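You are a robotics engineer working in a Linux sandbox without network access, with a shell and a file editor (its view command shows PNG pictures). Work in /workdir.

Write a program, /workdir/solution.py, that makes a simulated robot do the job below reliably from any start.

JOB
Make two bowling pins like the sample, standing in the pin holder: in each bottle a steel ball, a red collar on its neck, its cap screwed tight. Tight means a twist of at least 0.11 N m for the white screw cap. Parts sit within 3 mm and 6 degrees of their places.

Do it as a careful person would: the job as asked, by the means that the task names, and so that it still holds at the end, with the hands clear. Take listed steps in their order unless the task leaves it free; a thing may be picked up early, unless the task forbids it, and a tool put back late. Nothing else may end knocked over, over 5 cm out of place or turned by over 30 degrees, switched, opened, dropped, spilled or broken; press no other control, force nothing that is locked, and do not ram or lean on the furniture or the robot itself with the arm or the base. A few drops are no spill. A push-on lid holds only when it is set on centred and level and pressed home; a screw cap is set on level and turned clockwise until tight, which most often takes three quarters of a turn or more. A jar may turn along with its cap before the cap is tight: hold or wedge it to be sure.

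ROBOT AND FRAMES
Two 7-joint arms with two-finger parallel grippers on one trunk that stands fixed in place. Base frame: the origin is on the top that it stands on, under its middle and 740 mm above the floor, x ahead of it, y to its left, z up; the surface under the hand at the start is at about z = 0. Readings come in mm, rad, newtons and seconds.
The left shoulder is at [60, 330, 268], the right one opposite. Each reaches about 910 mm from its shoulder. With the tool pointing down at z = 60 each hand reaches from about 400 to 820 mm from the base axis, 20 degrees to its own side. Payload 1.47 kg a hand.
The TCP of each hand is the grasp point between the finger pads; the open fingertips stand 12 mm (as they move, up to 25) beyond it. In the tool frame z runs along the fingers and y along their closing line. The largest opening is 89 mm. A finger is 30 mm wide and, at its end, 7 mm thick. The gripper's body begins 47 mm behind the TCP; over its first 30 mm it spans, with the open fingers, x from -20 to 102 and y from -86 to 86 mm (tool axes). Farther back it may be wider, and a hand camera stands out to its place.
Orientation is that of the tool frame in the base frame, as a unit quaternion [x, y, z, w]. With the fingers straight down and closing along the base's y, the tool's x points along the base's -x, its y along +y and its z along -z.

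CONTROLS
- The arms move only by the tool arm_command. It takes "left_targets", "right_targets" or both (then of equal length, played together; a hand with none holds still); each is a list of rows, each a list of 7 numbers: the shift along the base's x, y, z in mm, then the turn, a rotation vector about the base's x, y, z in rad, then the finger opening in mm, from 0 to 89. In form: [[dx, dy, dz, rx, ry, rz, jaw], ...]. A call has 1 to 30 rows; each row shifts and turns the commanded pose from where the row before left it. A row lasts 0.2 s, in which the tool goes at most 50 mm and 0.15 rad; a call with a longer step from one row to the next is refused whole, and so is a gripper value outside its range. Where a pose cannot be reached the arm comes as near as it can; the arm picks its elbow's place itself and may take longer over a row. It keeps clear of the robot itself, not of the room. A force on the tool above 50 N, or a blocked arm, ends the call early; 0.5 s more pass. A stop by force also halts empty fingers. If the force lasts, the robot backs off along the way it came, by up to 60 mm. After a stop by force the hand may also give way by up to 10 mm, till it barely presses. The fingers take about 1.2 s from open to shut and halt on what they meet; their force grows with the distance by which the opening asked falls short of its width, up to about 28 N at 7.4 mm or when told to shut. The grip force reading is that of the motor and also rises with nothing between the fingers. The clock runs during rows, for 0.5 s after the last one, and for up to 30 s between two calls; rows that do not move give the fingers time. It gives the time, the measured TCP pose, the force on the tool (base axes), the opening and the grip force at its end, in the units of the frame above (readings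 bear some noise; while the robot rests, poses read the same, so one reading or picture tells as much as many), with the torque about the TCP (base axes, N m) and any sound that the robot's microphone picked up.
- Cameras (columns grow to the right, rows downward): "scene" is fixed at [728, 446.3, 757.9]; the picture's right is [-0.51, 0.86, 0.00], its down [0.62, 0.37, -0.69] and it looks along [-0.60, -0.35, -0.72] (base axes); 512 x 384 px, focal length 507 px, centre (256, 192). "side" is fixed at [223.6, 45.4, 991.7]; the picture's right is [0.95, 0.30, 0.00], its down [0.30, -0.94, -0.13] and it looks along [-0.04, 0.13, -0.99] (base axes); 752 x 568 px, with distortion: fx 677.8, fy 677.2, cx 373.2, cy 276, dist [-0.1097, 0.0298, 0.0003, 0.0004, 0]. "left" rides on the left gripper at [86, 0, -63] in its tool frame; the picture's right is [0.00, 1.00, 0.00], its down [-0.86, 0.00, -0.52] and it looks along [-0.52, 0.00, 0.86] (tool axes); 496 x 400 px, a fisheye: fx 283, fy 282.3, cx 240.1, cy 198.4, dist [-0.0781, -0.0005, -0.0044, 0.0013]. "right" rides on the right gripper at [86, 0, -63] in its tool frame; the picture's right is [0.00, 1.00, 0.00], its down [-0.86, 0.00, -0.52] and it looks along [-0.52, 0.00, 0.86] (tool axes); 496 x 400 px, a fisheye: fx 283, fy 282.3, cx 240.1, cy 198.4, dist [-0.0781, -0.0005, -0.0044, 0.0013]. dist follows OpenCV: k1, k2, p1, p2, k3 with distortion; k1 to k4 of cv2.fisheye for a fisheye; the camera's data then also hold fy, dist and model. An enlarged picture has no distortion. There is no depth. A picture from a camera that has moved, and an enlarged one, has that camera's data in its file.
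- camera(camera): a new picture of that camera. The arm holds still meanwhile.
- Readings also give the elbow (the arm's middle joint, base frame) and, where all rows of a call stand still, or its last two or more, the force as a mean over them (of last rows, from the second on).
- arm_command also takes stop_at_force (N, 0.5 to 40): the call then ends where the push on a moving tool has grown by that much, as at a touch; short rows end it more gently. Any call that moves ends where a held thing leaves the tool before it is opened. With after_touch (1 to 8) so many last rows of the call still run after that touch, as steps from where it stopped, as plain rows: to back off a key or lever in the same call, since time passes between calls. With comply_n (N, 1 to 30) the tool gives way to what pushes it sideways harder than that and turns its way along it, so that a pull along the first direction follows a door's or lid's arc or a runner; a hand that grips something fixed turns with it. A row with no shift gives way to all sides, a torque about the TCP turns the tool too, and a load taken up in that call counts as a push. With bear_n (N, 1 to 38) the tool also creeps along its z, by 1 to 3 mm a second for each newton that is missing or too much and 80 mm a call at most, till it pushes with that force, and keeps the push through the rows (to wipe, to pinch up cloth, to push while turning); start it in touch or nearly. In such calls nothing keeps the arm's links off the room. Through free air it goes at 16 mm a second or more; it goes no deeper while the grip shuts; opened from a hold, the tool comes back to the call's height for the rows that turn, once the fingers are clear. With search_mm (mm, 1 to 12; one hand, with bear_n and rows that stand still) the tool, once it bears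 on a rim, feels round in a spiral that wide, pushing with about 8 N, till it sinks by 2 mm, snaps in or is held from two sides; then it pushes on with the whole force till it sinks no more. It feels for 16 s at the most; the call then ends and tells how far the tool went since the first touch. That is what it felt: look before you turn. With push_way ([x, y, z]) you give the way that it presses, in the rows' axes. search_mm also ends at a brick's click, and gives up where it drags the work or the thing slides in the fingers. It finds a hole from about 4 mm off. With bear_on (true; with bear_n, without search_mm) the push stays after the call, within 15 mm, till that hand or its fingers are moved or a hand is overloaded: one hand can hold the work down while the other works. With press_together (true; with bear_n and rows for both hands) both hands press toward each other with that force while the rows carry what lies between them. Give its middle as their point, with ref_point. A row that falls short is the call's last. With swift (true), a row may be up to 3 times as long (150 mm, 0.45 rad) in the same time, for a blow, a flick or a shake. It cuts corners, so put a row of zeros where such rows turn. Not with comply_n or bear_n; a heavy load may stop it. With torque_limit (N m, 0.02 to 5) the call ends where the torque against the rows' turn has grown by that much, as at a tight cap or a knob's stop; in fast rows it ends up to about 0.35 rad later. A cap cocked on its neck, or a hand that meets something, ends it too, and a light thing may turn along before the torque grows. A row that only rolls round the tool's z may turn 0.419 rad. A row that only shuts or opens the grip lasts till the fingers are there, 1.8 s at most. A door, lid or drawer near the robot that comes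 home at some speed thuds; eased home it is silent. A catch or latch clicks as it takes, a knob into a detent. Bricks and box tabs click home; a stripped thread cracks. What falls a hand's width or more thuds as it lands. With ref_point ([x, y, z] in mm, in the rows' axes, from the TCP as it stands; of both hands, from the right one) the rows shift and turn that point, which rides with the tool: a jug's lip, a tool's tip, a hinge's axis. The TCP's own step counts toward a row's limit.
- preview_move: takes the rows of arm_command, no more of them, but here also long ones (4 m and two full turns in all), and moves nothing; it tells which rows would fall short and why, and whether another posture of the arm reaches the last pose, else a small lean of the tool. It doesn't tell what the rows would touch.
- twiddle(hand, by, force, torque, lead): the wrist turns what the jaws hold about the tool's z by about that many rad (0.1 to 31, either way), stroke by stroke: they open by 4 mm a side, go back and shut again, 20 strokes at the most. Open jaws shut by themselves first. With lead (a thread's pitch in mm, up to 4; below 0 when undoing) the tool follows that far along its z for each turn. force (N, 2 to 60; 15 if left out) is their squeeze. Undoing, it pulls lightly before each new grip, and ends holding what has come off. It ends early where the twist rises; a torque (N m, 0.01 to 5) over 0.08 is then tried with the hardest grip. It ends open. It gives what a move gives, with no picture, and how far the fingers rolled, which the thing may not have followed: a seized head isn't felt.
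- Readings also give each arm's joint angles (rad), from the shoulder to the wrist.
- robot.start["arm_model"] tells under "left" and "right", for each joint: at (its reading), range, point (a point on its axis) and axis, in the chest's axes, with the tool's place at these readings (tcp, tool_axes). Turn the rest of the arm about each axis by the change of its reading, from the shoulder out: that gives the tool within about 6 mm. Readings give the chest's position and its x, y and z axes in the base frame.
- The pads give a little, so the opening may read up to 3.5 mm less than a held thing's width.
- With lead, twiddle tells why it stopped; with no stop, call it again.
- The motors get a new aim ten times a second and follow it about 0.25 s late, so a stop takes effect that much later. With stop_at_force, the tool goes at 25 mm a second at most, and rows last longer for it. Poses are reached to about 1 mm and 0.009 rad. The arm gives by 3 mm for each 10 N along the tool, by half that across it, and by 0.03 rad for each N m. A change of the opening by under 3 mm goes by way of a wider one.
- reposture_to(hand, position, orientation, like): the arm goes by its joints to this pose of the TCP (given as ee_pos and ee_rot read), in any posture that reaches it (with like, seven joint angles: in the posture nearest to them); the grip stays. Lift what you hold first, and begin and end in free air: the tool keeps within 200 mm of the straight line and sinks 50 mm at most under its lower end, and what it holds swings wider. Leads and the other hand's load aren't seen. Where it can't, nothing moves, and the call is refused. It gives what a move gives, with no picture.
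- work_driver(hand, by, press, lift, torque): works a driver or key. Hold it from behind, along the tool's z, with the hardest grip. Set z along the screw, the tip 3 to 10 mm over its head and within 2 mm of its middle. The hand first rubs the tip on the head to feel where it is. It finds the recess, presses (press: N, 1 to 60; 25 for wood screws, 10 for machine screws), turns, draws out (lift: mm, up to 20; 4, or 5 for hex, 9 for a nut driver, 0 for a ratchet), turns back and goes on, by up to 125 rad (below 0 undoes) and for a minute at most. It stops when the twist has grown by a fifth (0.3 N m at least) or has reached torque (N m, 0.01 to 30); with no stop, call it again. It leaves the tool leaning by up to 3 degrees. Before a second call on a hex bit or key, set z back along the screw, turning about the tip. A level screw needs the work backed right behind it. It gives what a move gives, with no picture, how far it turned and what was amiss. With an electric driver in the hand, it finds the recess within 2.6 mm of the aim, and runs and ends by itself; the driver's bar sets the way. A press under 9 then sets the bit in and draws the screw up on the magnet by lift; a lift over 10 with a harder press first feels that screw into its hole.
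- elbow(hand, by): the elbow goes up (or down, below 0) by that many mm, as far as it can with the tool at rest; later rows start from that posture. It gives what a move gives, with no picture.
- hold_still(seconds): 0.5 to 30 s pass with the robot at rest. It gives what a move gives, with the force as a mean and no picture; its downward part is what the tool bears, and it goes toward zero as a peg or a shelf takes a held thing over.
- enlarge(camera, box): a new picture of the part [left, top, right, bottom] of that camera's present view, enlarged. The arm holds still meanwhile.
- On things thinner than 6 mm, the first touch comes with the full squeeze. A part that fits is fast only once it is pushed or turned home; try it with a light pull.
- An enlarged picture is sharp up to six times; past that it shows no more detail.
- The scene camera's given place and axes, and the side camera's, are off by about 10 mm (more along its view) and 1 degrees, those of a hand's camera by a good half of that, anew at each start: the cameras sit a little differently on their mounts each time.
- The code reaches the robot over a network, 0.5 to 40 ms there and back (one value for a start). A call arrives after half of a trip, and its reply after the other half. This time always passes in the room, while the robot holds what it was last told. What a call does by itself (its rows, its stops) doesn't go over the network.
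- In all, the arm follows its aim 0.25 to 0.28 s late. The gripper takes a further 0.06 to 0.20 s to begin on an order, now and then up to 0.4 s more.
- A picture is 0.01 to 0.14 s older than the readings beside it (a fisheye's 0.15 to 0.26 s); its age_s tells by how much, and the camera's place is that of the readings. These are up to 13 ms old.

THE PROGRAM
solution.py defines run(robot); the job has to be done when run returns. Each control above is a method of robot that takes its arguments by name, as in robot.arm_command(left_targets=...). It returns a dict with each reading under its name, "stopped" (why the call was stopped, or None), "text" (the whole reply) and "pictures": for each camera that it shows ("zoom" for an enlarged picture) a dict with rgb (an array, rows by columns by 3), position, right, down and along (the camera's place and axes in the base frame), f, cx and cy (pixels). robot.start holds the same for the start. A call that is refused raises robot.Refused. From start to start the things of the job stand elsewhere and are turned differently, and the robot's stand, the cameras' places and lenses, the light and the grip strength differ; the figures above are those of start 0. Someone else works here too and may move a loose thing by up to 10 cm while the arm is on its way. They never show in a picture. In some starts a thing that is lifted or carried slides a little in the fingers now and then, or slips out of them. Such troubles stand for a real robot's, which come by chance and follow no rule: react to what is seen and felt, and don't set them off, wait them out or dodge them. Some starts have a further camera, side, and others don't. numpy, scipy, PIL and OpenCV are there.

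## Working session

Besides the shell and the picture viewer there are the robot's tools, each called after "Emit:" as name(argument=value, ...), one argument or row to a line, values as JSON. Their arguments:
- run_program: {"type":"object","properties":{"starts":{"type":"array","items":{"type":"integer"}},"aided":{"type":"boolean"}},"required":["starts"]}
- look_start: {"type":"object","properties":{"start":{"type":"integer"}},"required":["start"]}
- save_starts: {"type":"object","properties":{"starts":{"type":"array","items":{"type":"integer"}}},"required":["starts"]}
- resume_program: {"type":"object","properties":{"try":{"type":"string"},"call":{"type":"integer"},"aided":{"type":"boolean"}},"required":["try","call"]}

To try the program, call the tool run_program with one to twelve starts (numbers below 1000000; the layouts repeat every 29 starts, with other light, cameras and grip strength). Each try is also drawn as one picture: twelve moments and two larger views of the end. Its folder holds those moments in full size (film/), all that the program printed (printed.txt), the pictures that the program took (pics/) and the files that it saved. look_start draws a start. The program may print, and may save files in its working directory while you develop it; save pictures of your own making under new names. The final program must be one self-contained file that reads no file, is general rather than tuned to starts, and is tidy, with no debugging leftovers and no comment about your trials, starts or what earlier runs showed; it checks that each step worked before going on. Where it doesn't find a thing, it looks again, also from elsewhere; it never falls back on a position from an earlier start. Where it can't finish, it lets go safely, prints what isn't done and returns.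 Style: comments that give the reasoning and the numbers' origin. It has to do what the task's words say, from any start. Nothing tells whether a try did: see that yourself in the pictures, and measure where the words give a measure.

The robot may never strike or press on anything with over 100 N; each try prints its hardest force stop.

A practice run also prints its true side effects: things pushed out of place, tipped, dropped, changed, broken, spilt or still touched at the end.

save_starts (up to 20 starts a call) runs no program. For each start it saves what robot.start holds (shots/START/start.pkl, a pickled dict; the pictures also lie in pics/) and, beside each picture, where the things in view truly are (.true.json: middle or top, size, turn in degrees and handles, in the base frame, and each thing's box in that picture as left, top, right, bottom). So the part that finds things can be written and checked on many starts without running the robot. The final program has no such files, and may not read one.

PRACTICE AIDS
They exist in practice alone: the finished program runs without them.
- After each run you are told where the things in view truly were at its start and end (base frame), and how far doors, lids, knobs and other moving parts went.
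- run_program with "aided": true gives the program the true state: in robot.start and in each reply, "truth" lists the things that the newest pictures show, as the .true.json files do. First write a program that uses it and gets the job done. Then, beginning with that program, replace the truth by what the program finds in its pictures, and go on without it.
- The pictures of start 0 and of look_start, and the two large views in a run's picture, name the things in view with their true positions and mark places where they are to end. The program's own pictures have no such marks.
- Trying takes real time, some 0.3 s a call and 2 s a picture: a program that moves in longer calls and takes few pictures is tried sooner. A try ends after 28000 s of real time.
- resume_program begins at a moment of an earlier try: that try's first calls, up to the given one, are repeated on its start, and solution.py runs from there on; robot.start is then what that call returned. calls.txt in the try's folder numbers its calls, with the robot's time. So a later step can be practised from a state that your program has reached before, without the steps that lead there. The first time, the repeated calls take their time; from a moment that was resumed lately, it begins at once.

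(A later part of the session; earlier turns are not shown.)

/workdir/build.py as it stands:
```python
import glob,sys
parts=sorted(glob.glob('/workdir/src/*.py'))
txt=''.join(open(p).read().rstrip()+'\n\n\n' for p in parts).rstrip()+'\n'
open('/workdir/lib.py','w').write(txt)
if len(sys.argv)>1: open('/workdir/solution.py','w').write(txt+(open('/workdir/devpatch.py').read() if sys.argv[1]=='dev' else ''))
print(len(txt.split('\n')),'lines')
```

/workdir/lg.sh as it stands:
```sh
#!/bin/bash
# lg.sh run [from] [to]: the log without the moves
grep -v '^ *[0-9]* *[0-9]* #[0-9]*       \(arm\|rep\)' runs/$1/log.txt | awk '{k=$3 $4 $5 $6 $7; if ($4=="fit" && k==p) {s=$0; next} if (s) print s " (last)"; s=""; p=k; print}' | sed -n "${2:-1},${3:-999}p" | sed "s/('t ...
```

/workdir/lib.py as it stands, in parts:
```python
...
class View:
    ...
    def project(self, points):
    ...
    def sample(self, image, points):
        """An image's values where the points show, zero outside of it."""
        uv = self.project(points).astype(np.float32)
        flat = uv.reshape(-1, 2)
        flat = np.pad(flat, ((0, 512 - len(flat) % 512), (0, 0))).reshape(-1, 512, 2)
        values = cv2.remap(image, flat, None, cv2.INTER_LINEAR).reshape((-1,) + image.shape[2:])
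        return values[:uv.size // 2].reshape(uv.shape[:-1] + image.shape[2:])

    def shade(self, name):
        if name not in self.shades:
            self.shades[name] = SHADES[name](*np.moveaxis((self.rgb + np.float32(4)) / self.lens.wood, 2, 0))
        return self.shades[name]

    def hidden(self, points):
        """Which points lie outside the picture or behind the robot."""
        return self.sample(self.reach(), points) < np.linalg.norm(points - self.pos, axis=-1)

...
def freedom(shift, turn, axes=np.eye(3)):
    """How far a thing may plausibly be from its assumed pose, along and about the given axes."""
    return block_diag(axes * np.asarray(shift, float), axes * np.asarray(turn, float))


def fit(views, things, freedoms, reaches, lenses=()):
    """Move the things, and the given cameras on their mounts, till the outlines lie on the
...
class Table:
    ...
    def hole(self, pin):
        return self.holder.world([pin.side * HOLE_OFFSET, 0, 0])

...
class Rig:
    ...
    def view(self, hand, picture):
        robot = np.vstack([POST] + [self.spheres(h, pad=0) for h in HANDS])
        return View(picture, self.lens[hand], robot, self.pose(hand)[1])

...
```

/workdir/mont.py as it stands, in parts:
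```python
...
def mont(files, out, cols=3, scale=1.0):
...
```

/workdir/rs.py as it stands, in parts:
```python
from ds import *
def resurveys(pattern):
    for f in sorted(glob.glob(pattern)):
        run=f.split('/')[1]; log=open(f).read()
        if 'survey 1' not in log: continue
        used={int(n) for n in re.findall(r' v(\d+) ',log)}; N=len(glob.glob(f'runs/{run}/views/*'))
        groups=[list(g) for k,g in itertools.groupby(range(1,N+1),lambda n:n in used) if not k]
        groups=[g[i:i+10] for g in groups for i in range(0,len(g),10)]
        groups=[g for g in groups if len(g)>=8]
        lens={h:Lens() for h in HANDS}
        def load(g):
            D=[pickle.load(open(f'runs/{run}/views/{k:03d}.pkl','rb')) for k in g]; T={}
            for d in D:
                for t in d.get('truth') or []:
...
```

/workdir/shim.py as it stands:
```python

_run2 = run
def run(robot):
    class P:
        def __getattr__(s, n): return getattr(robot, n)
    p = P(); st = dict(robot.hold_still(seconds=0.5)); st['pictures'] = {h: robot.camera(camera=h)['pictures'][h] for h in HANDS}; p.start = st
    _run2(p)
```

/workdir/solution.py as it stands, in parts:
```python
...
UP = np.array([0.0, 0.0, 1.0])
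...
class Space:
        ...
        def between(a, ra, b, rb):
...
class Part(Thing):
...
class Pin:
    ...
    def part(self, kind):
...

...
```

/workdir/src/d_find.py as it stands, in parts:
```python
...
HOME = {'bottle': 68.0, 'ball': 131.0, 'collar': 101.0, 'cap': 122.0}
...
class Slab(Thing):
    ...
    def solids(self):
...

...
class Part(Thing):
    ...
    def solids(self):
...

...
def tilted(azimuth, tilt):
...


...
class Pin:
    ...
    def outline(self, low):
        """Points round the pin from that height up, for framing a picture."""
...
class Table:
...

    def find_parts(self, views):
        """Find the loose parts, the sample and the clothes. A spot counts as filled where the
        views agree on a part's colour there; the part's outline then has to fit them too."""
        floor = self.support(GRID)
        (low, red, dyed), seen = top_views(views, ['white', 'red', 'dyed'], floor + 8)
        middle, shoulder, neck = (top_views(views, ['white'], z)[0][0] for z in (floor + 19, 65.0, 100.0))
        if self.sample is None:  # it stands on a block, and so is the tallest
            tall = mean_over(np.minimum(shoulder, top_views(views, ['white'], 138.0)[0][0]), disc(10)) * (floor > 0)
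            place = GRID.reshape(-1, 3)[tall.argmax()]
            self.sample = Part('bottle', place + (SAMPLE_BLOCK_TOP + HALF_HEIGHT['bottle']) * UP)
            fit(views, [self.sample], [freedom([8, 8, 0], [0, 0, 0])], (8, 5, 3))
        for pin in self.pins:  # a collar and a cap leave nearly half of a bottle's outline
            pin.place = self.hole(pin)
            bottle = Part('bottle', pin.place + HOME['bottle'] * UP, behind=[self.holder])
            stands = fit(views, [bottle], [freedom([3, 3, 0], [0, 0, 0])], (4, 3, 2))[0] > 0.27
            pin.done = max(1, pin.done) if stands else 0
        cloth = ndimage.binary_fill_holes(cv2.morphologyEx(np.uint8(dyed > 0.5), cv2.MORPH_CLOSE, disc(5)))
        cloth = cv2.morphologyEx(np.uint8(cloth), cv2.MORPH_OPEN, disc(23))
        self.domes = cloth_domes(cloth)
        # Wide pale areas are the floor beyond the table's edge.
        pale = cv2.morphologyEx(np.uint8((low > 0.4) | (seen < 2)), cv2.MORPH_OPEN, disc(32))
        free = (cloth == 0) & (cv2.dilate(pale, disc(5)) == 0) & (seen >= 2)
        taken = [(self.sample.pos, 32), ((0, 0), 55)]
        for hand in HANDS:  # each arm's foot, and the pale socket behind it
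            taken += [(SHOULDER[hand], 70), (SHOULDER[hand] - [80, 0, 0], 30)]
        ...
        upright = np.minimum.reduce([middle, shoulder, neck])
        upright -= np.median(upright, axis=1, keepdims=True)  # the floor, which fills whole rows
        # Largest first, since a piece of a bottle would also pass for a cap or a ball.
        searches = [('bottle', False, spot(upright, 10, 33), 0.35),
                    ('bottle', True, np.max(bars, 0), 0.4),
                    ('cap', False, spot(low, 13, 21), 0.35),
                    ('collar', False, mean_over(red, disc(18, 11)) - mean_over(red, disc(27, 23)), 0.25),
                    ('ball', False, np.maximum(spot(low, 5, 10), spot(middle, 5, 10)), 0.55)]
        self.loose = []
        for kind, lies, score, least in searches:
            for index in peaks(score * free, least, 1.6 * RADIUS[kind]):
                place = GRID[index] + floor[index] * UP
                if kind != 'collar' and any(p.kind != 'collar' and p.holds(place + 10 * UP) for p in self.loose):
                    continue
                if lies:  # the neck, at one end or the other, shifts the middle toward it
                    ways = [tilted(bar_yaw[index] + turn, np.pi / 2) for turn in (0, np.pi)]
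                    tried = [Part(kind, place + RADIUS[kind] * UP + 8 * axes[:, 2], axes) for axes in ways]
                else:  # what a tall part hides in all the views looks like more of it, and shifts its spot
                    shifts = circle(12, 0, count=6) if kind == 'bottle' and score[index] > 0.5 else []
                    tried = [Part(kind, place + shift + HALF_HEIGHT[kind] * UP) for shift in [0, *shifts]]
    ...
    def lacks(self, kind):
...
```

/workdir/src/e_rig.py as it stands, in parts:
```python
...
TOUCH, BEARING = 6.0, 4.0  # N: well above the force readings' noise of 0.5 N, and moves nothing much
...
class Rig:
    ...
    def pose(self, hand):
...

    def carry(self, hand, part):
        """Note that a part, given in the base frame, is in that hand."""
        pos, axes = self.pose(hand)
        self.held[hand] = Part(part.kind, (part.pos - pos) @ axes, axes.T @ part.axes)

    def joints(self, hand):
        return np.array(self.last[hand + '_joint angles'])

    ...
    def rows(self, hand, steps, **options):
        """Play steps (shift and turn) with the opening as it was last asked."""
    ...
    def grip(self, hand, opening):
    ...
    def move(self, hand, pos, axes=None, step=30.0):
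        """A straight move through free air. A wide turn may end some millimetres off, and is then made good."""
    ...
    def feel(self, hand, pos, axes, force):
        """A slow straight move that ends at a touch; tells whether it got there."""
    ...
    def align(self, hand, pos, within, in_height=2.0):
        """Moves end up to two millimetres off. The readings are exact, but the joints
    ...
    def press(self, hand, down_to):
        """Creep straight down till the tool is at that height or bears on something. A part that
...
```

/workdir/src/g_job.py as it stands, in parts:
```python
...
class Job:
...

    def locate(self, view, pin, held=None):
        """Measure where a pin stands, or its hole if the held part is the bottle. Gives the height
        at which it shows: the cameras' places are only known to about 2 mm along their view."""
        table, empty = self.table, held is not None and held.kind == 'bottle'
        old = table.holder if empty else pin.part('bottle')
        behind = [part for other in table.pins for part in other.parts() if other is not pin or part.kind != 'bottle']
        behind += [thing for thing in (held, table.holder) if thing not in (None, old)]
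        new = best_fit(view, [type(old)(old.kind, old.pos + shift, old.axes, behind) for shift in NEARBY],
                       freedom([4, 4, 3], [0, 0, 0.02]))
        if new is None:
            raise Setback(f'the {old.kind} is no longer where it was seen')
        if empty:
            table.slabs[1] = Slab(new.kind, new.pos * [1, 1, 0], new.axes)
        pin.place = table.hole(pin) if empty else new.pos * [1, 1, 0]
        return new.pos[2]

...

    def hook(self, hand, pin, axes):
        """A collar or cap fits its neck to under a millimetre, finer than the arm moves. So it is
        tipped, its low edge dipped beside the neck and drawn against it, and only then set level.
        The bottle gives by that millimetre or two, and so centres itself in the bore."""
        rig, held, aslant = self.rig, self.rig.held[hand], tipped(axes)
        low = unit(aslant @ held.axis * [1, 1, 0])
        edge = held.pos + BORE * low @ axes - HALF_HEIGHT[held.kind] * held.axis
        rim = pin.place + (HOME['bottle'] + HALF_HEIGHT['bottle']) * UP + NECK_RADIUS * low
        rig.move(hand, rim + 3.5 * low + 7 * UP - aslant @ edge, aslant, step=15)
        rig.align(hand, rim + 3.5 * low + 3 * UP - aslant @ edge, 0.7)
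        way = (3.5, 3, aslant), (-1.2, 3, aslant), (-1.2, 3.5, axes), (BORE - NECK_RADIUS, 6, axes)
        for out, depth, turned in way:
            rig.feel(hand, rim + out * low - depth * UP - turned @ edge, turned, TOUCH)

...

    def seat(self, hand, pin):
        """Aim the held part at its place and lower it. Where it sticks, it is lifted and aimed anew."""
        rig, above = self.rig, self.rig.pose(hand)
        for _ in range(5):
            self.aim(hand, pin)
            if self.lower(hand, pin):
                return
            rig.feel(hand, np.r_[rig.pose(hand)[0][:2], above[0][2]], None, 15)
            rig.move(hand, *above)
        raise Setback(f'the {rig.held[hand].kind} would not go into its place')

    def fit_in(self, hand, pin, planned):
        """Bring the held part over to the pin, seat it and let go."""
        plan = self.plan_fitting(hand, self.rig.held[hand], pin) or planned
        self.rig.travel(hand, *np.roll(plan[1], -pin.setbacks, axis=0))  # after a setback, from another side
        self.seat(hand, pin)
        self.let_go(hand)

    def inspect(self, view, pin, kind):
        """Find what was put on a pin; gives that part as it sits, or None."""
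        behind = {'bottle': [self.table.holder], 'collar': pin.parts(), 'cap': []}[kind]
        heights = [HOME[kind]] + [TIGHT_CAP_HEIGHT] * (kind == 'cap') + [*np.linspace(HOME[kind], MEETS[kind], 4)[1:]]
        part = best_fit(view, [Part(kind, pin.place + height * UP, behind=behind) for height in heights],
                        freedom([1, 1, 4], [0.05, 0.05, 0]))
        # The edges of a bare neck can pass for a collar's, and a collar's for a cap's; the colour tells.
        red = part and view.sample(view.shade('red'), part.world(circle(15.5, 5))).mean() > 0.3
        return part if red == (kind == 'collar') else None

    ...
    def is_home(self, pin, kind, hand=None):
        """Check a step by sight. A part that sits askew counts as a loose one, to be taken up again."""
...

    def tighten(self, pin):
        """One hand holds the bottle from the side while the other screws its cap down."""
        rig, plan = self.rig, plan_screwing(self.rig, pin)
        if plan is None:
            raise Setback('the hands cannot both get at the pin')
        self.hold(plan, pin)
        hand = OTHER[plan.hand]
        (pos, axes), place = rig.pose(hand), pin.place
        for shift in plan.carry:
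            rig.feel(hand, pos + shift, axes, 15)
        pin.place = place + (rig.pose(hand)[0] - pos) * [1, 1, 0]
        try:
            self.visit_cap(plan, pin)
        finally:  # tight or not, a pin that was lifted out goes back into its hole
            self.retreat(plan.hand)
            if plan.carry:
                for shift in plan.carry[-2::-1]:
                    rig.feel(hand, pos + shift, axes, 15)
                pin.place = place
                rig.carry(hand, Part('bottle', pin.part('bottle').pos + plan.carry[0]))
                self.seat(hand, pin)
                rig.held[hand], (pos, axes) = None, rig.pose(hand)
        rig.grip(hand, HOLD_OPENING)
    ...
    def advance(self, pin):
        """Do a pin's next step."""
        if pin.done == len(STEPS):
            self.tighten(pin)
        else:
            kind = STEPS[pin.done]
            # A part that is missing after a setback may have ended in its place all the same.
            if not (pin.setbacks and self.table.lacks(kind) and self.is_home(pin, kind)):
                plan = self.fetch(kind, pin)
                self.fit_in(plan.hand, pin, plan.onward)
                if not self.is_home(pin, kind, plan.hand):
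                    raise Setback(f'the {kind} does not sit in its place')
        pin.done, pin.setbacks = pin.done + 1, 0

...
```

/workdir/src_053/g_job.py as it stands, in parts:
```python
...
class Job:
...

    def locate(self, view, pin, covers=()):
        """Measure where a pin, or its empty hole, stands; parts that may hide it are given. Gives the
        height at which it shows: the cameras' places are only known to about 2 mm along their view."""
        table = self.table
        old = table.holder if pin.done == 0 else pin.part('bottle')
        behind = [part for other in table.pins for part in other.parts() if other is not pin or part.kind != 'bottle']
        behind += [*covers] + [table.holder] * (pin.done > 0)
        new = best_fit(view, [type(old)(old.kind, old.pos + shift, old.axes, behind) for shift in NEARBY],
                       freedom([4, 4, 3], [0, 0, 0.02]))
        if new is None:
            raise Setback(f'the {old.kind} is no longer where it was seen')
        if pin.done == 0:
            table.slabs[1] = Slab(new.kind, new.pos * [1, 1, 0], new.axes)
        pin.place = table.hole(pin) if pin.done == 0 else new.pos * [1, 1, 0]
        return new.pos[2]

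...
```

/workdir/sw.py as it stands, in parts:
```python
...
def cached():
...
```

```bash
cd /workdir && cut -c1-190 runs/072_start591931/log.txt | awk '{k=$3 $4 $5 $6 $7; if ($4=="fit" && k==p) {c++; if (c<5) print; next} c=0; p=k; print}'; python3 t76.py 072_start591931 left 0 20 | cut -c1-150; cat vz.py
```

```text
 304  522 #1       arm l 2  [231.7, 357.3, 92.8] F [-0.5, 0.0, 0.3] Tz 0.0 -0.04 w 38.1 q7 -2.59  
 306  522 #2    fit aim<seat v1 bottle 0.45/314 [224.6 356.   97.9] moved [ 5.5  2.4 -2.1] tilt 10.5 ('true', [224.0, 355.0, 70.0], 16)
 306  522 #2    fit aim<seat v1 bottle 0.35/269 [224.2 356.   99.1] moved [ 6.2  2.7 -5.7] tilt 9.6 ('true', [224.0, 355.0, 70.0], 16)
 306  522 #2    fit aim<seat v1 bottle 0.33/191 [219.2 353.9 104.7] moved [4.7 1.5 3.2] tilt 0.5 ('true', [224.0, 355.0, 70.0], 16)
 306  522 #2    fit aim<seat v1 bottle 0.49/338 [226.9 356.8  92.3] moved [11.4  4.2 -4.4] tilt 14.0 ('true', [224.0, 355.0, 70.0], 16)
 306  522 #2    fit aim<seat v1 bottle 0.46/312 [224.8 356.   98.4] moved [4.6 2.1 3.2] tilt 9.9 ('true', [224.0, 355.0, 70.0], 16)
 309  522 #2    fit locate<aim v1 holder 0.58/50 [215.8 310.3   0.4] moved [-4.2 -0.7  0.4] tilt 0.0 ('true', [214.0, 309.0, 15.0], 0)
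 309  522 #2    fit locate<aim v1 holder 0.10/68 [223.9 310.6  -0.4] moved [-1.1 -0.4 -0.4] tilt 0.0 ('true', [214.0, 309.0, 15.0], 0)
 309  522 #2    fit locate<aim v1 holder 0.12/60 [221.8 319.2  -0.4] moved [-0.7  3.8 -0.4] tilt 0.0 ('true', [214.0, 309.0, 15.0], 0)
 310  522 #2    fit locate<aim v1 holder 0.22/59 [218.5 316.4   6.3] moved [1.  1.1 6.3] tilt 0.0 ('true', [214.0, 309.0, 15.0], 0)
 310  522 #2    fit locate<aim v1 holder 0.44/57 [214.6 310.9   1.2] moved [-0.4 -0.1  1.2] tilt 0.0 ('true', [214.0, 309.0, 15.0], 0)
 314  528 #3       arm l 4  [220.7, 353.7, 98.6] F [-0.1, -0.5, 0.3] Tz -0.03 -0.02 w 38.1 q7 -2.702  
 315  529 #4       arm l 4 {'stop_at_force': 6.0} [221.4, 354.0, 92.2] F [-0.4, 0.6, 0.1] Tz -0.03 0.02 w 38.1 q7 -2.693 stopped in row 3 (left hand): the force on the tool changed by as muc
 316  530 #5       arm l 2  [222.0, 353.7, 89.4] F [-1.8, 2.4, 17.8] Tz 0.0 0.0 w 38.1 q7 -2.683  
 318  532 #6       arm l 8 {'bear_n': 4.0} [221.7, 353.7, 89.7] F [-0.1, 0.12, 5.59] Tz -0.02 0.04 w 38.1 q7 -2.688  
 319  533 #7       arm l 2 {'stop_at_force': 15} [221.0, 353.4, 92.1] F [0.2, 0.3, 0.3] Tz -0.04 -0.02 w 38.1 q7 -2.691  
 320  534 #8       arm l 4  [232.7, 357.2, 91.9] F [-0.8, -0.1, -0.5] Tz -0.02 0.0 w 38.1 q7 -2.594  
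 321  534 #9    fit aim<seat v2 bottle 0.69/295 [226.7 356.2  99.8] moved [1.7 0.3 3.3] tilt 17.9 ('true', [225.0, 355.0, 72.0], 17)
 322  534 #9    fit aim<seat v2 bottle 0.76/300 [226.6 356.2  99.5] moved [ 2.7  0.6 -1.9] tilt 17.6 ('true', [225.0, 355.0, 72.0], 17)
 322  534 #9    fit aim<seat v2 bottle 0.69/295 [226.7 356.2  99.8] moved [6.3 1.5 1.8] tilt 18.0 ('true', [225.0, 355.0, 72.0], 17)
 322  534 #9    fit aim<seat v2 bottle 0.70/295 [226.7 356.2  99.7] moved [5.3 1.2 6.6] tilt 18.0 ('true', [225.0, 355.0, 72.0], 17)
 322  534 #9    fit aim<seat v2 bottle 0.63/163 [229.1 357.2  93.9] moved [3.1 0.9 2.3] tilt 22.2 ('true', [225.0, 355.0, 72.0], 17)
 326  534 #9    fit locate<aim v2 holder 0.55/40 [218.2 309.5   6.5] moved [ 2.3 -0.8  6.5] tilt 0.0 ('true', [216.0, 310.0, 15.0], 0)
 326  534 #9    fit locate<aim v2 holder 0.06/36 [223.  309.3  -0. ] moved [ 2.2 -1.  -0. ] tilt 0.0 ('true', [216.0, 310.0, 15.0], 0)
 326  534 #9    fit locate<aim v2 holder 0.38/40 [216.8 314.   -1.3] moved [-1.5 -0.6 -1.3] tilt 0.0 ('true', [216.0, 310.0, 15.0], 0)
 326  534 #9    fit locate<aim v2 holder 0.43/46 [213.3 311.   -2. ] moved [ 0.  -3.6 -2. ] tilt 0.0 ('true', [216.0, 310.0, 15.0], 0)
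 326  534 #9    fit locate<aim v2 holder 0.18/33 [208.8 309.3  -4.1] moved [-2.  -1.  -4.1] tilt 0.0 ('true', [216.0, 310.0, 15.0], 0)
1 522.1 [231.7 357.3  92.8] lean -77 38.1 [-0.5, 0.0, 0.3] [('ttle', [224, 355, 70], 16, -165.0, [-20.0, -0.0, 13.0]), ('ball', [212, 352, 27], 55, -7
3 528.1 [220.7 353.7  98.6] lean -60 38.1 [-0.1, -0.5, 0.3] [('ttle', [219, 353, 75], 2, -165.0, [-19.0, -0.0, 13.0]), ('ball', [221, 354, 30], 39, -7
4 529.3 [221.4 354.   92.2] lean -60 38.1 [-0.4, 0.6, 0.1] [('ttle', [220, 354, 68], 1, -165.0, [-20.0, 1.0, 13.0]), ('ball', [221, 354, 24], 40, -77.
5 530.2 [222.  353.7  89.4] lean -60 38.1 [-1.8, 2.4, 17.8] [('ttle', [221, 353, 68], 1, -165.0, [-18.0, -0.0, 12.0]), ('ball', [221, 354, 23], 40, -7
6 532.3 [221.7 353.7  89.7] lean -60 38.1 [-0.2, -0.8, 4.4] [('ttle', [221, 353, 68], 1, -165.0, [-18.0, -0.0, 12.0]), ('ball', [221, 354, 24], 40, -7
7 533.2 [221.  353.4  92.1] lean -60 38.1 [0.2, 0.3, 0.3] [('ttle', [220, 353, 71], 1, -165.0, [-18.0, -0.0, 12.0]), ('ball', [220, 353, 26], 40, -77.
8 534.5 [232.7 357.2  91.9] lean -78 38.1 [-0.8, -0.1, -0.5] [('ttle', [225, 355, 72], 17, -165.0, [-18.0, -0.0, 12.0]), ('ball', [212, 353, 29], 56, 
from ds import *; import mont
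def getview(run,n):
    d=pickle.load(open(f'/workdir/runs/{run}/views/{n:03d}.pkl','rb')); L=Lens(); L.fix,L.wood=d['fix'],d['wood']
    v=View(d['pic'],L,d['robot'],d['tool'][1]); v.d=d; return v
def thing(d):
    t=(Slab if d['kind'] in SLABS else Part)(d['kind'],d['pos'],d['axes']); t.behind=[thing(b) for b in d['behind']]; return t
def fits(run): return pickle.load(open(f'/workdir/runs/{run}/fits.pkl','rb'))
def draw(v,things,img=None):
    img=np.ascontiguousarray(v.rgb[...,::-1]).copy() if img is None else img
    for t in things:
        for o in t.outlines(v):
            for s in (s for c in t.behind for s in c.solids()): o=o.only((overlap(v,o.points,s)<-1.5)|(o.points[:,2]>s[:,2].max()+1))
            if not len(o.points): continue
            hid=v.hidden(o.points)
            for p,h in zip(v.project(o.points),hid): cv2.circle(img,tuple(int(round(x)) for x in p),1,(255,0,0) if h else (0,255,0),-1)
    return img
if __name__=='__main__':
    ims=[]
    for a in sys.argv[2:]:
        run,ns=a.split(':')
        for n in map(int,ns.split(',')):
            v=getview(run,n); F=[f for f in fits(run) if f['n']==n]
            if len({f['after']['kind'] for f in F})<len(F): F=[max(F,key=lambda f:f['result'][0])]
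            ims.append(draw(v,[thing(f['after']) for f in F]))
    print([i.shape for i in ims]); mont.mont(ims,'/workdir/v/m.png',int(sys.argv[1]))
```

```bash
cd /workdir && python3 vz.py 3 072_start591931:1,2 071_start591931:40
```

```text
[(496, 496, 3), (496, 496, 3), (496, 496, 3)]
```

View /workdir/v/m.png

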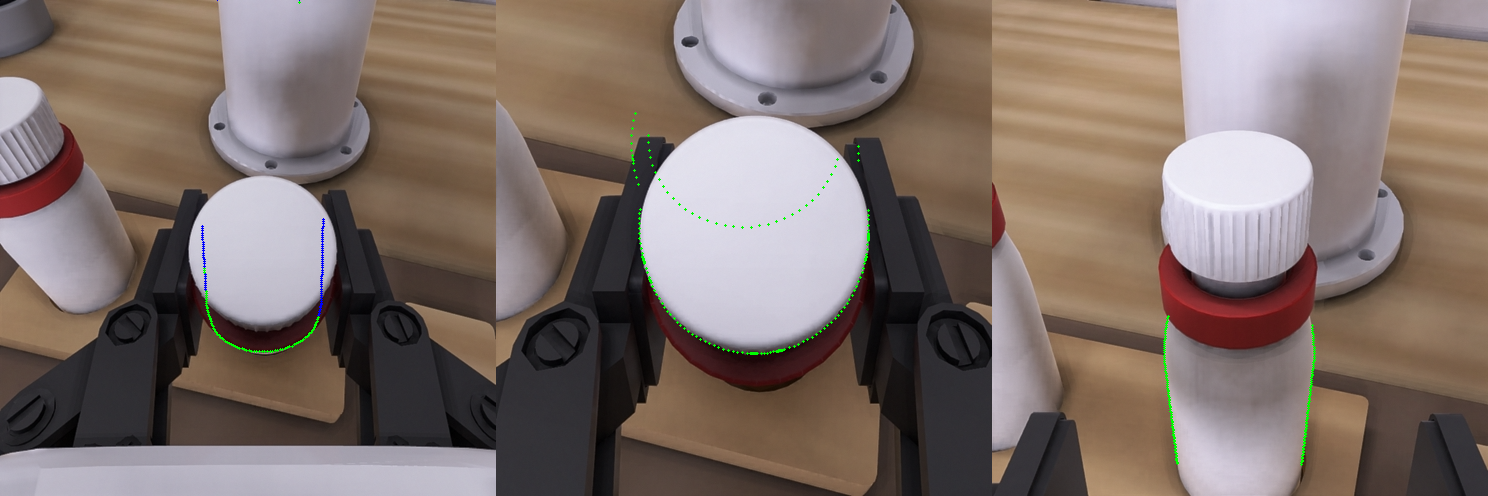

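```bash
cd /workdir && cat > /tmp/e.py <<'EOF'
import sys; sys.path.insert(0,'/workdir'); from ed import *
old=open('/workdir/runs/071_start591931/solution.py').read()
between('g_job.py','    def locate(self, view, pin, held=None):','    def hook(',old[old.index('    def locate(self, view, pin, covers=()):'):old.index('    def hook(')])
between('g_job.py','    def seat(self, hand, pin):','    def inspect(',old[old.index('    def fit_in(self, hand, pin, planned):'):old.index('    def inspect(')])
between('e_rig.py','    def carry(self, hand, part):','    def joints(','')
sub('g_job.py','''                pin.place = place
                rig.carry(hand, Part('bottle', pin.part('bottle').pos + plan.carry[0]))
                self.seat(hand, pin)
                rig.held[hand], (pos, axes) = None, rig.pose(hand)
''','''                pin.place = place
                self.put_back(hand, pos)
''')
sub('g_job.py','''    def tighten(self, pin):''','''    def put_back(self, hand, pos):
        """Lower a pin to where it was taken from. One that stays up has slid in the fingers. Its cap
        hides it from this hand's camera, so the hole is then searched for by touch."""
        rig = self.rig
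        rig.feel(hand, pos + 20 * UP, None, TOUCH)
        rig.align(hand, pos + 17 * UP, 0.7)
        rig.press(hand, pos[2] + 0.7)
        if rig.pose(hand)[0][2] > pos[2] + 3:
            rig.rows(hand, np.zeros((8, 6)), bear_n=TOUCH, push_way=[0, 0, -1], search_mm=10)

    def tighten(self, pin):''')
EOF
python3 /tmp/e.py && python3 build.py dev && cat >> solution.py <<'EOF'

def _run(robot):
    job=Job(robot); rig=job.rig; h='left'
    rig.jaw[h]=0
    job.put_back(h,np.array([231.2,357,60.9])); print(rig.last['text'][:400])
    pos,axes=rig.pose(h)
    rig.grip(h,62); rig.move(h,pos-50*axes[:,2],step=15)
EOF
cat shim.py >> solution.py
```

```text
1894 lines
```

Emit:
resume_program(
  try="071_start591931",
  call=327,
  aided=true,
)

```text
start 591931: the program ran to its end; ended at 534 s after 9 calls; force stops 0; side effects: none; picture: runs/073_start591931/film.png
truly, at the start (base frame, mm): empty white bottle middle [117.0, 112.0, 56.0], turned -165.0 degrees; steel ball middle [225.0, 475.0, 14.0], turned 85.0 degrees; red collar middle [31.0, 464.0, 5.0], turned -146.0 degrees; empty white bottle middle [84.0, 216.0, 56.0], turned -154.0 degrees; steel ball middle [258.0, 584.0, 8.0], turned 2.0 degrees; red collar middle [113.0, 407.0, 5.0], turned -95.0 degrees; white screw cap middle [379.0, 388.0, 10.0], turned 10.0 degrees; white screw cap middle [326.0, 239.0, 16.0], turned 13.0 degrees; folded t-shirt middle [39.0, 700.0, 31.0], turned 91.0 degrees; folded t-shirt middle [39.0, 708.0, 10.0], turned 89.0 degrees; green long-sleeved shirt middle [269.0, -101.0, 26.0]; red t-shirt middle [298.0, 730.0, 22.0]; pin work board middle [260.0, 310.0, 73.0], turned 90.0 degrees
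truly, at the end (base frame, mm): empty white bottle middle [218.0, 267.0, 68.0], turned -167.0 degrees; red collar middle [213.0, 351.0, 101.0], turned 161.0 degrees; empty white bottle middle [213.0, 352.0, 68.0], turned -166.0 degrees; red collar middle [218.0, 267.0, 101.0], turned -111.0 degrees; white screw cap middle [213.0, 352.0, 118.0], turned 115.0 degrees; white screw cap middle [218.0, 267.0, 118.0], turned -144.0 degrees; pin holder middle [215.0, 310.0, 15.0], turned 93.0 degrees; pin work board middle [260.0, 310.0, 73.0], turned 90.0 degrees; red t-shirt middle [298.0, 730.0, 22.0]; folded t-shirt middle [39.0, 700.0, 31.0], turned 91.0 degrees; folded t-shirt middle [39.0, 708.0, 10.0], turned 89.0 degrees; green long-sleeved shirt middle [269.0, -101.0, 26.0]
t: 531.2
left_ee_pos: [226.7, 356.4, 69.6]
left_ee_rot: [-0.096, 0.769, -0.086, -0.626]
left_force: [0.4, -0.7, 1.7]
left_mean force: [-0.35, 0.21, 3.61]
left_ft_torque: [0.01, 0.04, 0.01]
left_gripper_width: 38.1
left_gripper_force: 26.2
left_joint angles: [-1.161, 0.904, 0.908, 2.196, -0.312, 1.819, -2.592]
left_elbow: [197.8, 542.3, 424.1]
right_ee_pos: [417.6, -383.8, 330.8]
right_ee_rot: [0.8
```

```bash
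cd /workdir && cut -c1-330 runs/073_start591931/log.txt;  python3 t76.py 073_start591931 left 0 20 | cut -c1-125
```

```text
   6  522 #1       arm l 2 {'stop_at_force': 6.0} [231.9, 356.9, 81.5] F [0.5, 0.4, 3.4] Tz 0.0 0.0 w 38.1 q7 -2.587  
   7  523 #2       arm l 2  [231.5, 356.7, 81.3] F [0.8, 1.4, 10.1] Tz -0.02 0.01 w 38.1 q7 -2.587  
   9  525 #3       arm l 8 {'bear_n': 4.0} [231.0, 357.2, 81.1] F [0.32, 0.15, 4.81] Tz 0.0 0.0 w 38.1 q7 -2.587  
  15  531 #4       arm l 8 {'bear_n': 6.0} [226.7, 356.4, 69.6] F [-0.35, 0.21, 3.61] Tz 0.01 -0.03 w 38.1 q7 -2.592 stopped in row 8 (left hand): it sank and bears again, or is held from two sides; the commanded pose is now the measured one ['the left tool went since the first touch: [-4.3, -0.9, -11.7]', 'stopped in row 8 (lef
  16  532 #5       arm l 1  [226.7, 356.4, 69.5] F [0.13, -0.1, 0.25] Tz 0.0 -0.03 w 62.2 q7 -2.592  
  16  534 #6       arm l 5  [274.3, 368.5, 80.0] F [-0.5, 1.0, -0.5] Tz -0.01 0.04 w 62.2 q7 -2.595  
  16  534 #6 END
1 522.0 [231.9 356.9  81.5] lean -77 38.1 [0.5, 0.4, 3.4] [('ttle', [218, 353, 80], 1, -166.0, [2.0, -0.0, 14.0])] []
2 523.0 [231.5 356.7  81.3] lean -77 38.1 [0.8, 1.4, 10.1] [('ttle', [217, 353, 80], 1, -166.0, [2.0, 0.0, 15.0])] []
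3 525.1 [231.  357.2  81.1] lean -77 38.1 [0.3, 0.2, 3.7] [('ttle', [217, 353, 80], 1, -166.0, [2.0, -0.0, 14.0])] []
4 531.2 [226.7 356.4  69.6] lean -78 38.1 [0.4, -0.7, 1.7] [('ttle', [212, 352, 68], 1, -166.0, [2.0, -0.0, 15.0])] []
5 532.4 [226.7 356.4  69.5] lean -78 62.2 [-0.3, 0.1, -0.9] [('ttle', [213, 352, 68], 0, -166.0, [1.0, -1.0, 14.0])] []
6 533.9 [274.3 368.5  80. ] lean -78 62.2 [-0.5, 1.0, -0.5] [('ttle', [213, 352, 68], 0, -166.0, [1.0, 0.0, 65.0])] []
```

```bash
cd /workdir && python3 build.py && cat > t77.py <<'EOF'
from rs import *
out=[]
for pat in ['055_start2910','05*_start2911','068_start439862','071_start755634','071_start591931','031*']:
    try:
        for run,views,tb,T in resurveys(f'runs/{pat}/log.txt'):
            B=[t for t in T if t['name'].endswith('bottle')]
            print(run,len(views),[(t['centre'],t['tilt'],t['yaw']) for t in B],[tb.hole(p).round()[:2].tolist() for p in tb.pins])
            out.append((run,views,tb,T))
    except Exception as e: print(pat,repr(e))
for o in out:
    for v in o[1]: v.shades={}
pickle.dump(out,open('tilts.pkl','wb'))
print(B[0] if B else '')
EOF
python3 t77.py
```

```text
1894 lines
056_start2911 10 [([194.0, 343.0, 43.0], 90, -167.0), ([220.0, 217.0, 68.0], 0, 24.0)] [[220.0, 217.0], [220.0, 303.0]]
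056_start2911 10 [([194.0, 343.0, 43.0], 90, -167.0), ([220.0, 217.0, 68.0], 0, 24.0)] [[220.0, 217.0], [220.0, 303.0]]
068_start439862 10 [([221.0, 167.0, 68.0], 0, 27.0), ([250.0, 238.0, 51.0], 66, -141.0)] [[220.0, 167.0], [221.0, 253.0]]
068_start439862 10 [([221.0, 167.0, 68.0], 0, 27.0), ([250.0, 238.0, 51.0], 66, -141.0)] [[220.0, 167.0], [221.0, 253.0]]
071_start755634 10 [([270.0, 203.0, 68.0], 0, -78.0), ([236.0, 123.0, 52.0], 64, 66.0)] [[269.0, 117.0], [270.0, 203.0]]
071_start755634 10 [([270.0, 203.0, 68.0], 0, -78.0), ([236.0, 123.0, 52.0], 64, 66.0)] [[269.0, 117.0], [270.0, 203.0]]
071_start591931 10 [([217.0, 267.0, 68.0], 0, -167.0), ([185.0, 335.0, 62.0], 47, -170.0), ([185.0, 334.0, 61.0], 48, -168.0)] [[219.0, 268.0], [219.0, 354.0]]
071_start591931 10 [([217.0, 267.0, 68.0], 0, -167.0), ([185.0, 326.0, 43.0], 90, 136.0)] [[219.0, 268.0], [219.0, 354.0]]
{'name': 'empty white bottle', 'centre': [217.0, 267.0, 68.0], 'size': [40.0, 38.0, 112.0], 'yaw': -167.0, 'tilt': 0, 'foot_top_z': [12.0, 124.0]}
```

```bash
cd /workdir && W=210 ./lg.sh 068_start439862 | grep -A40 -m1 "SETBACK" | grep -v " fit \|hook\|is_home" | head -24; echo; W=210 ./lg.sh 056_start2911 | grep -A40 -m1 "SETBACK" | grep -v " fit \|hook\|is_home"| head -14; python3 - <<'EOF'
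import sys; sys.path.insert(0,'/workdir')
from rs import *; import mont
O=pickle.load(open('/workdir/tilts.pkl','rb')); ims=[]
for k in (0,2,4,6):
    run,views,tb,T=O[k]; b=[t for t in T if t['name'].endswith('bottle') and t['tilt']>20][0]; c=np.array(b['centre'])
    vs=sorted([v for v in views if not v.hidden(c[None])[0]],key=lambda v:np.linalg.norm(v.pos-c))[:3]
    for v in vs:
        u=v.project(c).astype(int); im=cv2.getRectSubPix(np.ascontiguousarray(v.rgb[...,::-1]),(160,160),tuple(map(float,u))); ims.append(cv2.resize(im,(260,260)))
mont.mont(ims,'/workdir/v/m.png',6)
EOF
```

```text
 121 172 #121 SETBACK in advance the bottle is no longer where it was seen
 121 172 #121 clear_away
 121 176 #122 survey 1
 148 209 #143 found [('cap', [353.0, 309.0, 16.0], 0), ('cap', [287.0, 270.0, 16.0], 0), ('col', [374.0, 375.0, 9.0], 11), ('col', [111.0, 234.0, 5.0], 0)] [2, 0] [220.4 210. 0. ]
 148 209 #143 advance pin1:0
 151 216 #146 SETBACK in advance no bottle was found
 151 216 #146 clear_away
 153 222 #148 survey -1
 179 257 #172 found [('cap', [353.0, 310.0, 16.0], 0), ('cap', [287.0, 270.0, 16.0], 0), ('col', [374.0, 376.0, 9.0], 12), ('col', [111.0, 234.0, 5.0], 0)] [2, 0] [220.7 209.7 0. ]
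 179 257 #172 advance pin1:0
 181 262 #174 SETBACK in advance no bottle was found
 181 262 #174 clear_away
 183 268 #176 survey 0
 209 301 #199 found [('cap', [353.0, 309.0, 16.0], 0), ('cap', [287.0, 270.0, 16.0], 0), ('col', [374.0, 375.0, 9.0], 11), ('col', [111.0, 234.0, 5.0], 0)] [2, 0] [220.7 210. 0. ]
 209 301 #199 advance pin1:0
 211 305 #201 SETBACK in advance no bottle was found
 211 305 #201 clear_away
 213 312 #203 survey 1
 239 345 #224 found [('cap', [353.0, 309.0, 16.0], 0), ('cap', [286.0, 270.0, 16.0], 0), ('col', [374.0, 375.0, 9.0], 12), ('col', [111.0, 234.0, 5.0], 0)] [2, 0] [220.4 209.8 0. ]
 239 345 #224 advance pin-1:2
 240 345 #224 take left lean 30 open 57 cost 1.6 collar [111. 234. 5.]
 248 365 #236 fit_in left pin-1:2 
 259 383 #251 advance pin-1:3
 259 383 #251 take right lean 0 open 51 cost 0.0 cap [286. 270. 16.]

 102 173 #113 SETBACK in fit_in the ball slipped out of the left hand
 102 173 #113 SETBACK in advance the ball slipped out of the left hand
 102 173 #113 clear_away
 104 177 #114 survey 1
 128 210 #135 found [('bot', [194.0, 341.0, 44.0], 90), ('cap', [420.0, 320.0, 10.0], 0), ('cap', [373.0, 57.0, 13.0], 15), ('col', [343.0, 232.0, 11.0], 0), ('col', [385.0, 413.0, 5.0], 0)] [2, 1] [219.9 260.5
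 128 210 #135 advance pin1:1
 130 214 #137 SETBACK in advance the bottle is no longer where it was seen
 130 214 #137 clear_away
 132 219 #138 survey -1
 156 256 #161 found [('bot', [193.0, 343.0, 44.0], 90), ('cap', [372.0, 57.0, 13.0], 15), ('cap', [420.0, 320.0, 10.0], 0), ('col', [343.0, 232.0, 11.0], 0), ('col', [385.0, 413.0, 5.0], 0)] [2, 1] [219.6 260.4
 156 256 #161 advance pin1:1
 161 265 #164 SETBACK in advance the bottle is no longer where it was seen
 161 265 #164 clear_away
 163 270 #165 survey 0
```

View /workdir/v/m.png

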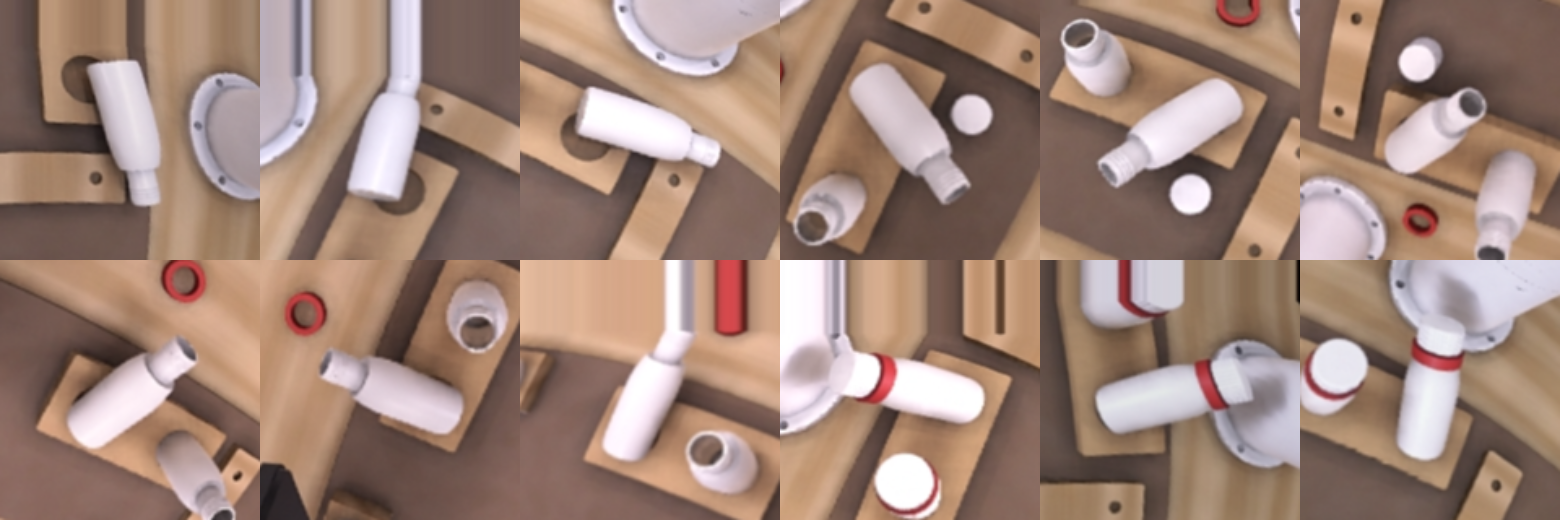

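```bash
cd /workdir && cat > /tmp/e.py <<'EOF'
import sys; sys.path.insert(0,'/workdir'); from ed import *
sub('d_find.py','''        for pin in self.pins:  # a collar and a cap leave nearly half of a bottle's outline
            pin.place = self.hole(pin)
            bottle = Part('bottle', pin.place + HOME['bottle'] * UP, behind=[self.holder])
            stands = fit(views, [bottle], [freedom([3, 3, 0], [0, 0, 0])], (4, 3, 2))[0] > 0.27
            pin.done = max(1, pin.done) if stands else 0
''','''        self.loose = []
        for pin in self.pins:
            self.check_hole(views, pin)
''')
sub('d_find.py','''0.55)]
        self.loose = []
''','''0.55)]
''')
sub('d_find.py','''    def find_parts(self, views):''','''    def check_hole(self, views, pin):
        """See whether a pin's bottle stands in its hole; a collar and a cap leave nearly half of its
        outline. One that has tipped over mostly stays with its foot in the hole, at 65 degrees."""
        pin.place = self.hole(pin)
        bottle = Part('bottle', pin.place + HOME['bottle'] * UP, behind=[self.holder])
        stands = fit(views, [bottle], [freedom([3, 3, 0], [0, 0, 0])], (4, 3, 2))[0] > 0.27
        pin.done = max(1, pin.done) if stands else 0
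        if not stands:
            ways = [tilted(azimuth, np.radians(65)) for azimuth in np.radians(np.arange(0, 360, 10))]
            tried = [Part('bottle', pin.place + 36 * (UP + axes[:, 2]), axes) for axes in ways]
            bottle = max(tried, key=lambda part: sum(
                view.sample(view.shade('white'), np.vstack(part.solids())).mean() for view in views))
            if fit(views, [bottle], [freedom([3, 3, 2], [0.05, 0.05, 0.2])], (8, 5, 3, 2))[0] > 0.6:
                self.loose.append(bottle)

    def find_parts(self, views):''')
sub('g_job.py','''            # A part that is missing after a setback may have ended in its place all the same.
            if not (pin.setbacks and self.table.lacks(kind) and self.is_home(pin, kind)):''','''            # A part that is missing, as after a slip, may have ended in its place all the same.
            if not (self.table.lacks(kind) and self.is_home(pin, kind)):''')
EOF
python3 /tmp/e.py && python3 build.py && cat sw.py | head -30; cat > t78.py <<'EOF'
from rs import *; import lib, sw
f0=lib.fit; last=[]
def f(views,things,*a,**k):
    r=f0(views,things,*a,**k); last.append((round(r[0],2),things[0].pos.round(1),round(np.degrees(things[0].tilt)))); return r
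lib.fit=f
for run,views,tb,T in pickle.load(open('tilts.pkl','rb')):
    tb.loose=[]; last.clear()
    for p in tb.pins: tb.check_hole(views,p)
    print(run,[l for l in last if l[2]>0],[(t['centre'],t['tilt']) for t in T if t['name'].endswith('bottle') and t['tilt']>9])
EOF
python3 t78.py
```

```text
1906 lines
from ds import *
def sload(run):
    log=open(f'runs/{run}/log.txt').read()
    m=re.search(r' v(\d+) ',log); n=int(m.group(1))-1 if m else 10
    D=[pickle.load(open(f'runs/{run}/views/{k:03d}.pkl','rb')) for k in range(1,min(n,10)+1)]
    lens={h:Lens() for h in HANDS}
    views=[View(d['pic'],lens[d['hand']],d['robot'],d['tool'][1]) for d in D]
    T={}
    for d in D:
        for t in d.get('truth') or []:
            if 'centre' in t: T[t['name'],tuple(t['centre'])]=t
    return views,lens,list(T.values())
def cached():
    for f in sorted(glob.glob('swc/*.pkl')):
        run=f[4:-4]; views,lens,T=sload(run); slabs,L=pickle.load(open(f,'rb'))
        for h in HANDS: lens[h].fix,lens[h].wood=L[h]
        for v in views: v.correct()
        tb=Table(); tb.slabs=[Slab(*s) for s in slabs]
        yield run,views,tb,T
if __name__=='__main__':
    os.makedirs('swc',exist_ok=True)
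    for d in sorted(glob.glob('runs/*/views'))[int(sys.argv[1])::2]:
        run=d.split('/')[1]
        if int(run[:3])<38 or os.path.exists(f'swc/{run}.pkl'): continue
        try:
            views,lens,T=sload(run)
            if not T: continue
            slabs=calibrate(views)
        except Exception as e: print(run,e); continue
        pickle.dump(([(s.kind,s.pos,s.axes) for s in slabs],{h:(lens[h].fix,lens[h].wood) for h in HANDS}),open(f'swc/{run}.pkl','wb'))
056_start2911 [(0.17, array([203.4, 339.2,  53.1]), 66)] [([194.0, 343.0, 43.0], 90)]
056_start2911 [(0.21, array([198.9, 336.5,  48.7]), 63)] [([194.0, 343.0, 43.0], 90)]
068_start439862 [(0.89, array([250.2, 237.5,  51. ]), 67)] [([250.0, 238.0, 51.0], 66)]
068_start439862 [(0.78, array([250.2, 237.7,  50.6]), 67)] [([250.0, 238.0, 51.0], 66)]
071_start755634 [(0.9, array([236.2, 123.1,  52.4]), 65)] [([236.0, 123.0, 52.0], 64)]
071_start755634 [(0.9, array([236.3, 122.7,  52.6]), 65)] [([236.0, 123.0, 52.0], 64)]
071_start591931 [(0.36, array([189.2, 339.5,  56.9]), 50)] [([185.0, 335.0, 62.0], 47), ([185.0, 334.0, 61.0], 48)]
071_start591931 [(0.4, array([188.3, 328.2,  48.9]), 78)] [([185.0, 326.0, 43.0], 90)]
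```

```bash
cd /workdir && cat > t79.py <<'EOF'
from rs import *; import lib, sw
f0=lib.fit; last=[]
def f(views,things,*a,**k):
    r=f0(views,things,*a,**k)
    if things[0].tilt>0.3: last.append((round(r[0],2),run))
    return r
lib.fit=f
t=time.time()
for run,views,tb,T in sw.cached():
    tb.loose=[]
    for p in tb.pins: tb.check_hole(views,p)
print(len(last),sorted(last)[-5:],time.time()-t)
EOF
(OMP_NUM_THREADS=1 python3 t79.py > /tmp/t79.txt 2>&1 &) ; python3 build.py dev && cat shim.py >> solution.py
```

```text
1906 lines
```

Emit:
resume_program(
  try="071_start755634",
  call=92,
  aided=true,
)

```text
start 755634: the program ran to its end; ended at 654 s after 325 calls; force stops 0; side effects: none; picture: runs/074_start755634/film.png
truly, at the start (base frame, mm): empty white bottle middle [363.0, 123.0, 62.0], turned -108.0 degrees; steel ball middle [287.0, 403.0, 14.0], turned -167.0 degrees; red collar middle [466.0, 296.0, 5.0], turned -169.0 degrees; empty white bottle middle [431.0, 53.0, 56.0], turned 81.0 degrees; steel ball middle [349.0, 284.0, 26.0], turned -65.0 degrees; red collar middle [139.0, 135.0, 5.0], turned -175.0 degrees; white screw cap middle [229.0, 371.0, 16.0], turned 18.0 degrees; white screw cap middle [414.0, 192.0, 15.0], turned 70.0 degrees; red t-shirt middle [348.0, 580.0, 22.0]; pin work board middle [310.0, 160.0, 73.0], turned 90.0 degrees; pin holder middle [270.0, 160.0, 15.0], turned 90.0 degrees; green long-sleeved shirt middle [319.0, -251.0, 26.0]; folded t-shirt middle [89.0, 550.0, 31.0], turned 91.0 degrees
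truly, at the end (base frame, mm): empty white bottle middle [269.0, 202.0, 68.0], turned -77.0 degrees; steel ball middle [269.0, 202.0, 24.0], turned 100.0 degrees; red collar middle [269.0, 201.0, 101.0], turned 156.0 degrees; empty white bottle middle [273.0, 117.0, 68.0], turned -51.0 degrees; steel ball middle [273.0, 117.0, 24.0], turned 127.0 degrees; red collar middle [273.0, 116.0, 101.0], turned -136.0 degrees; white screw cap middle [269.0, 202.0, 118.0], turned -153.0 degrees; white screw cap middle [273.0, 117.0, 118.0], turned -15.0 degrees; red t-shirt middle [348.0, 580.0, 22.0]; green long-sleeved shirt middle [319.0, -251.0, 26.0]; folded t-shirt middle [89.0, 550.0, 31.0], turned 91.0 degrees; folded t-shirt middle [89.0, 558.0, 10.0], turned 89.0 degrees
Setback: the holder is no longer where it was seen
Both pins are made.
```

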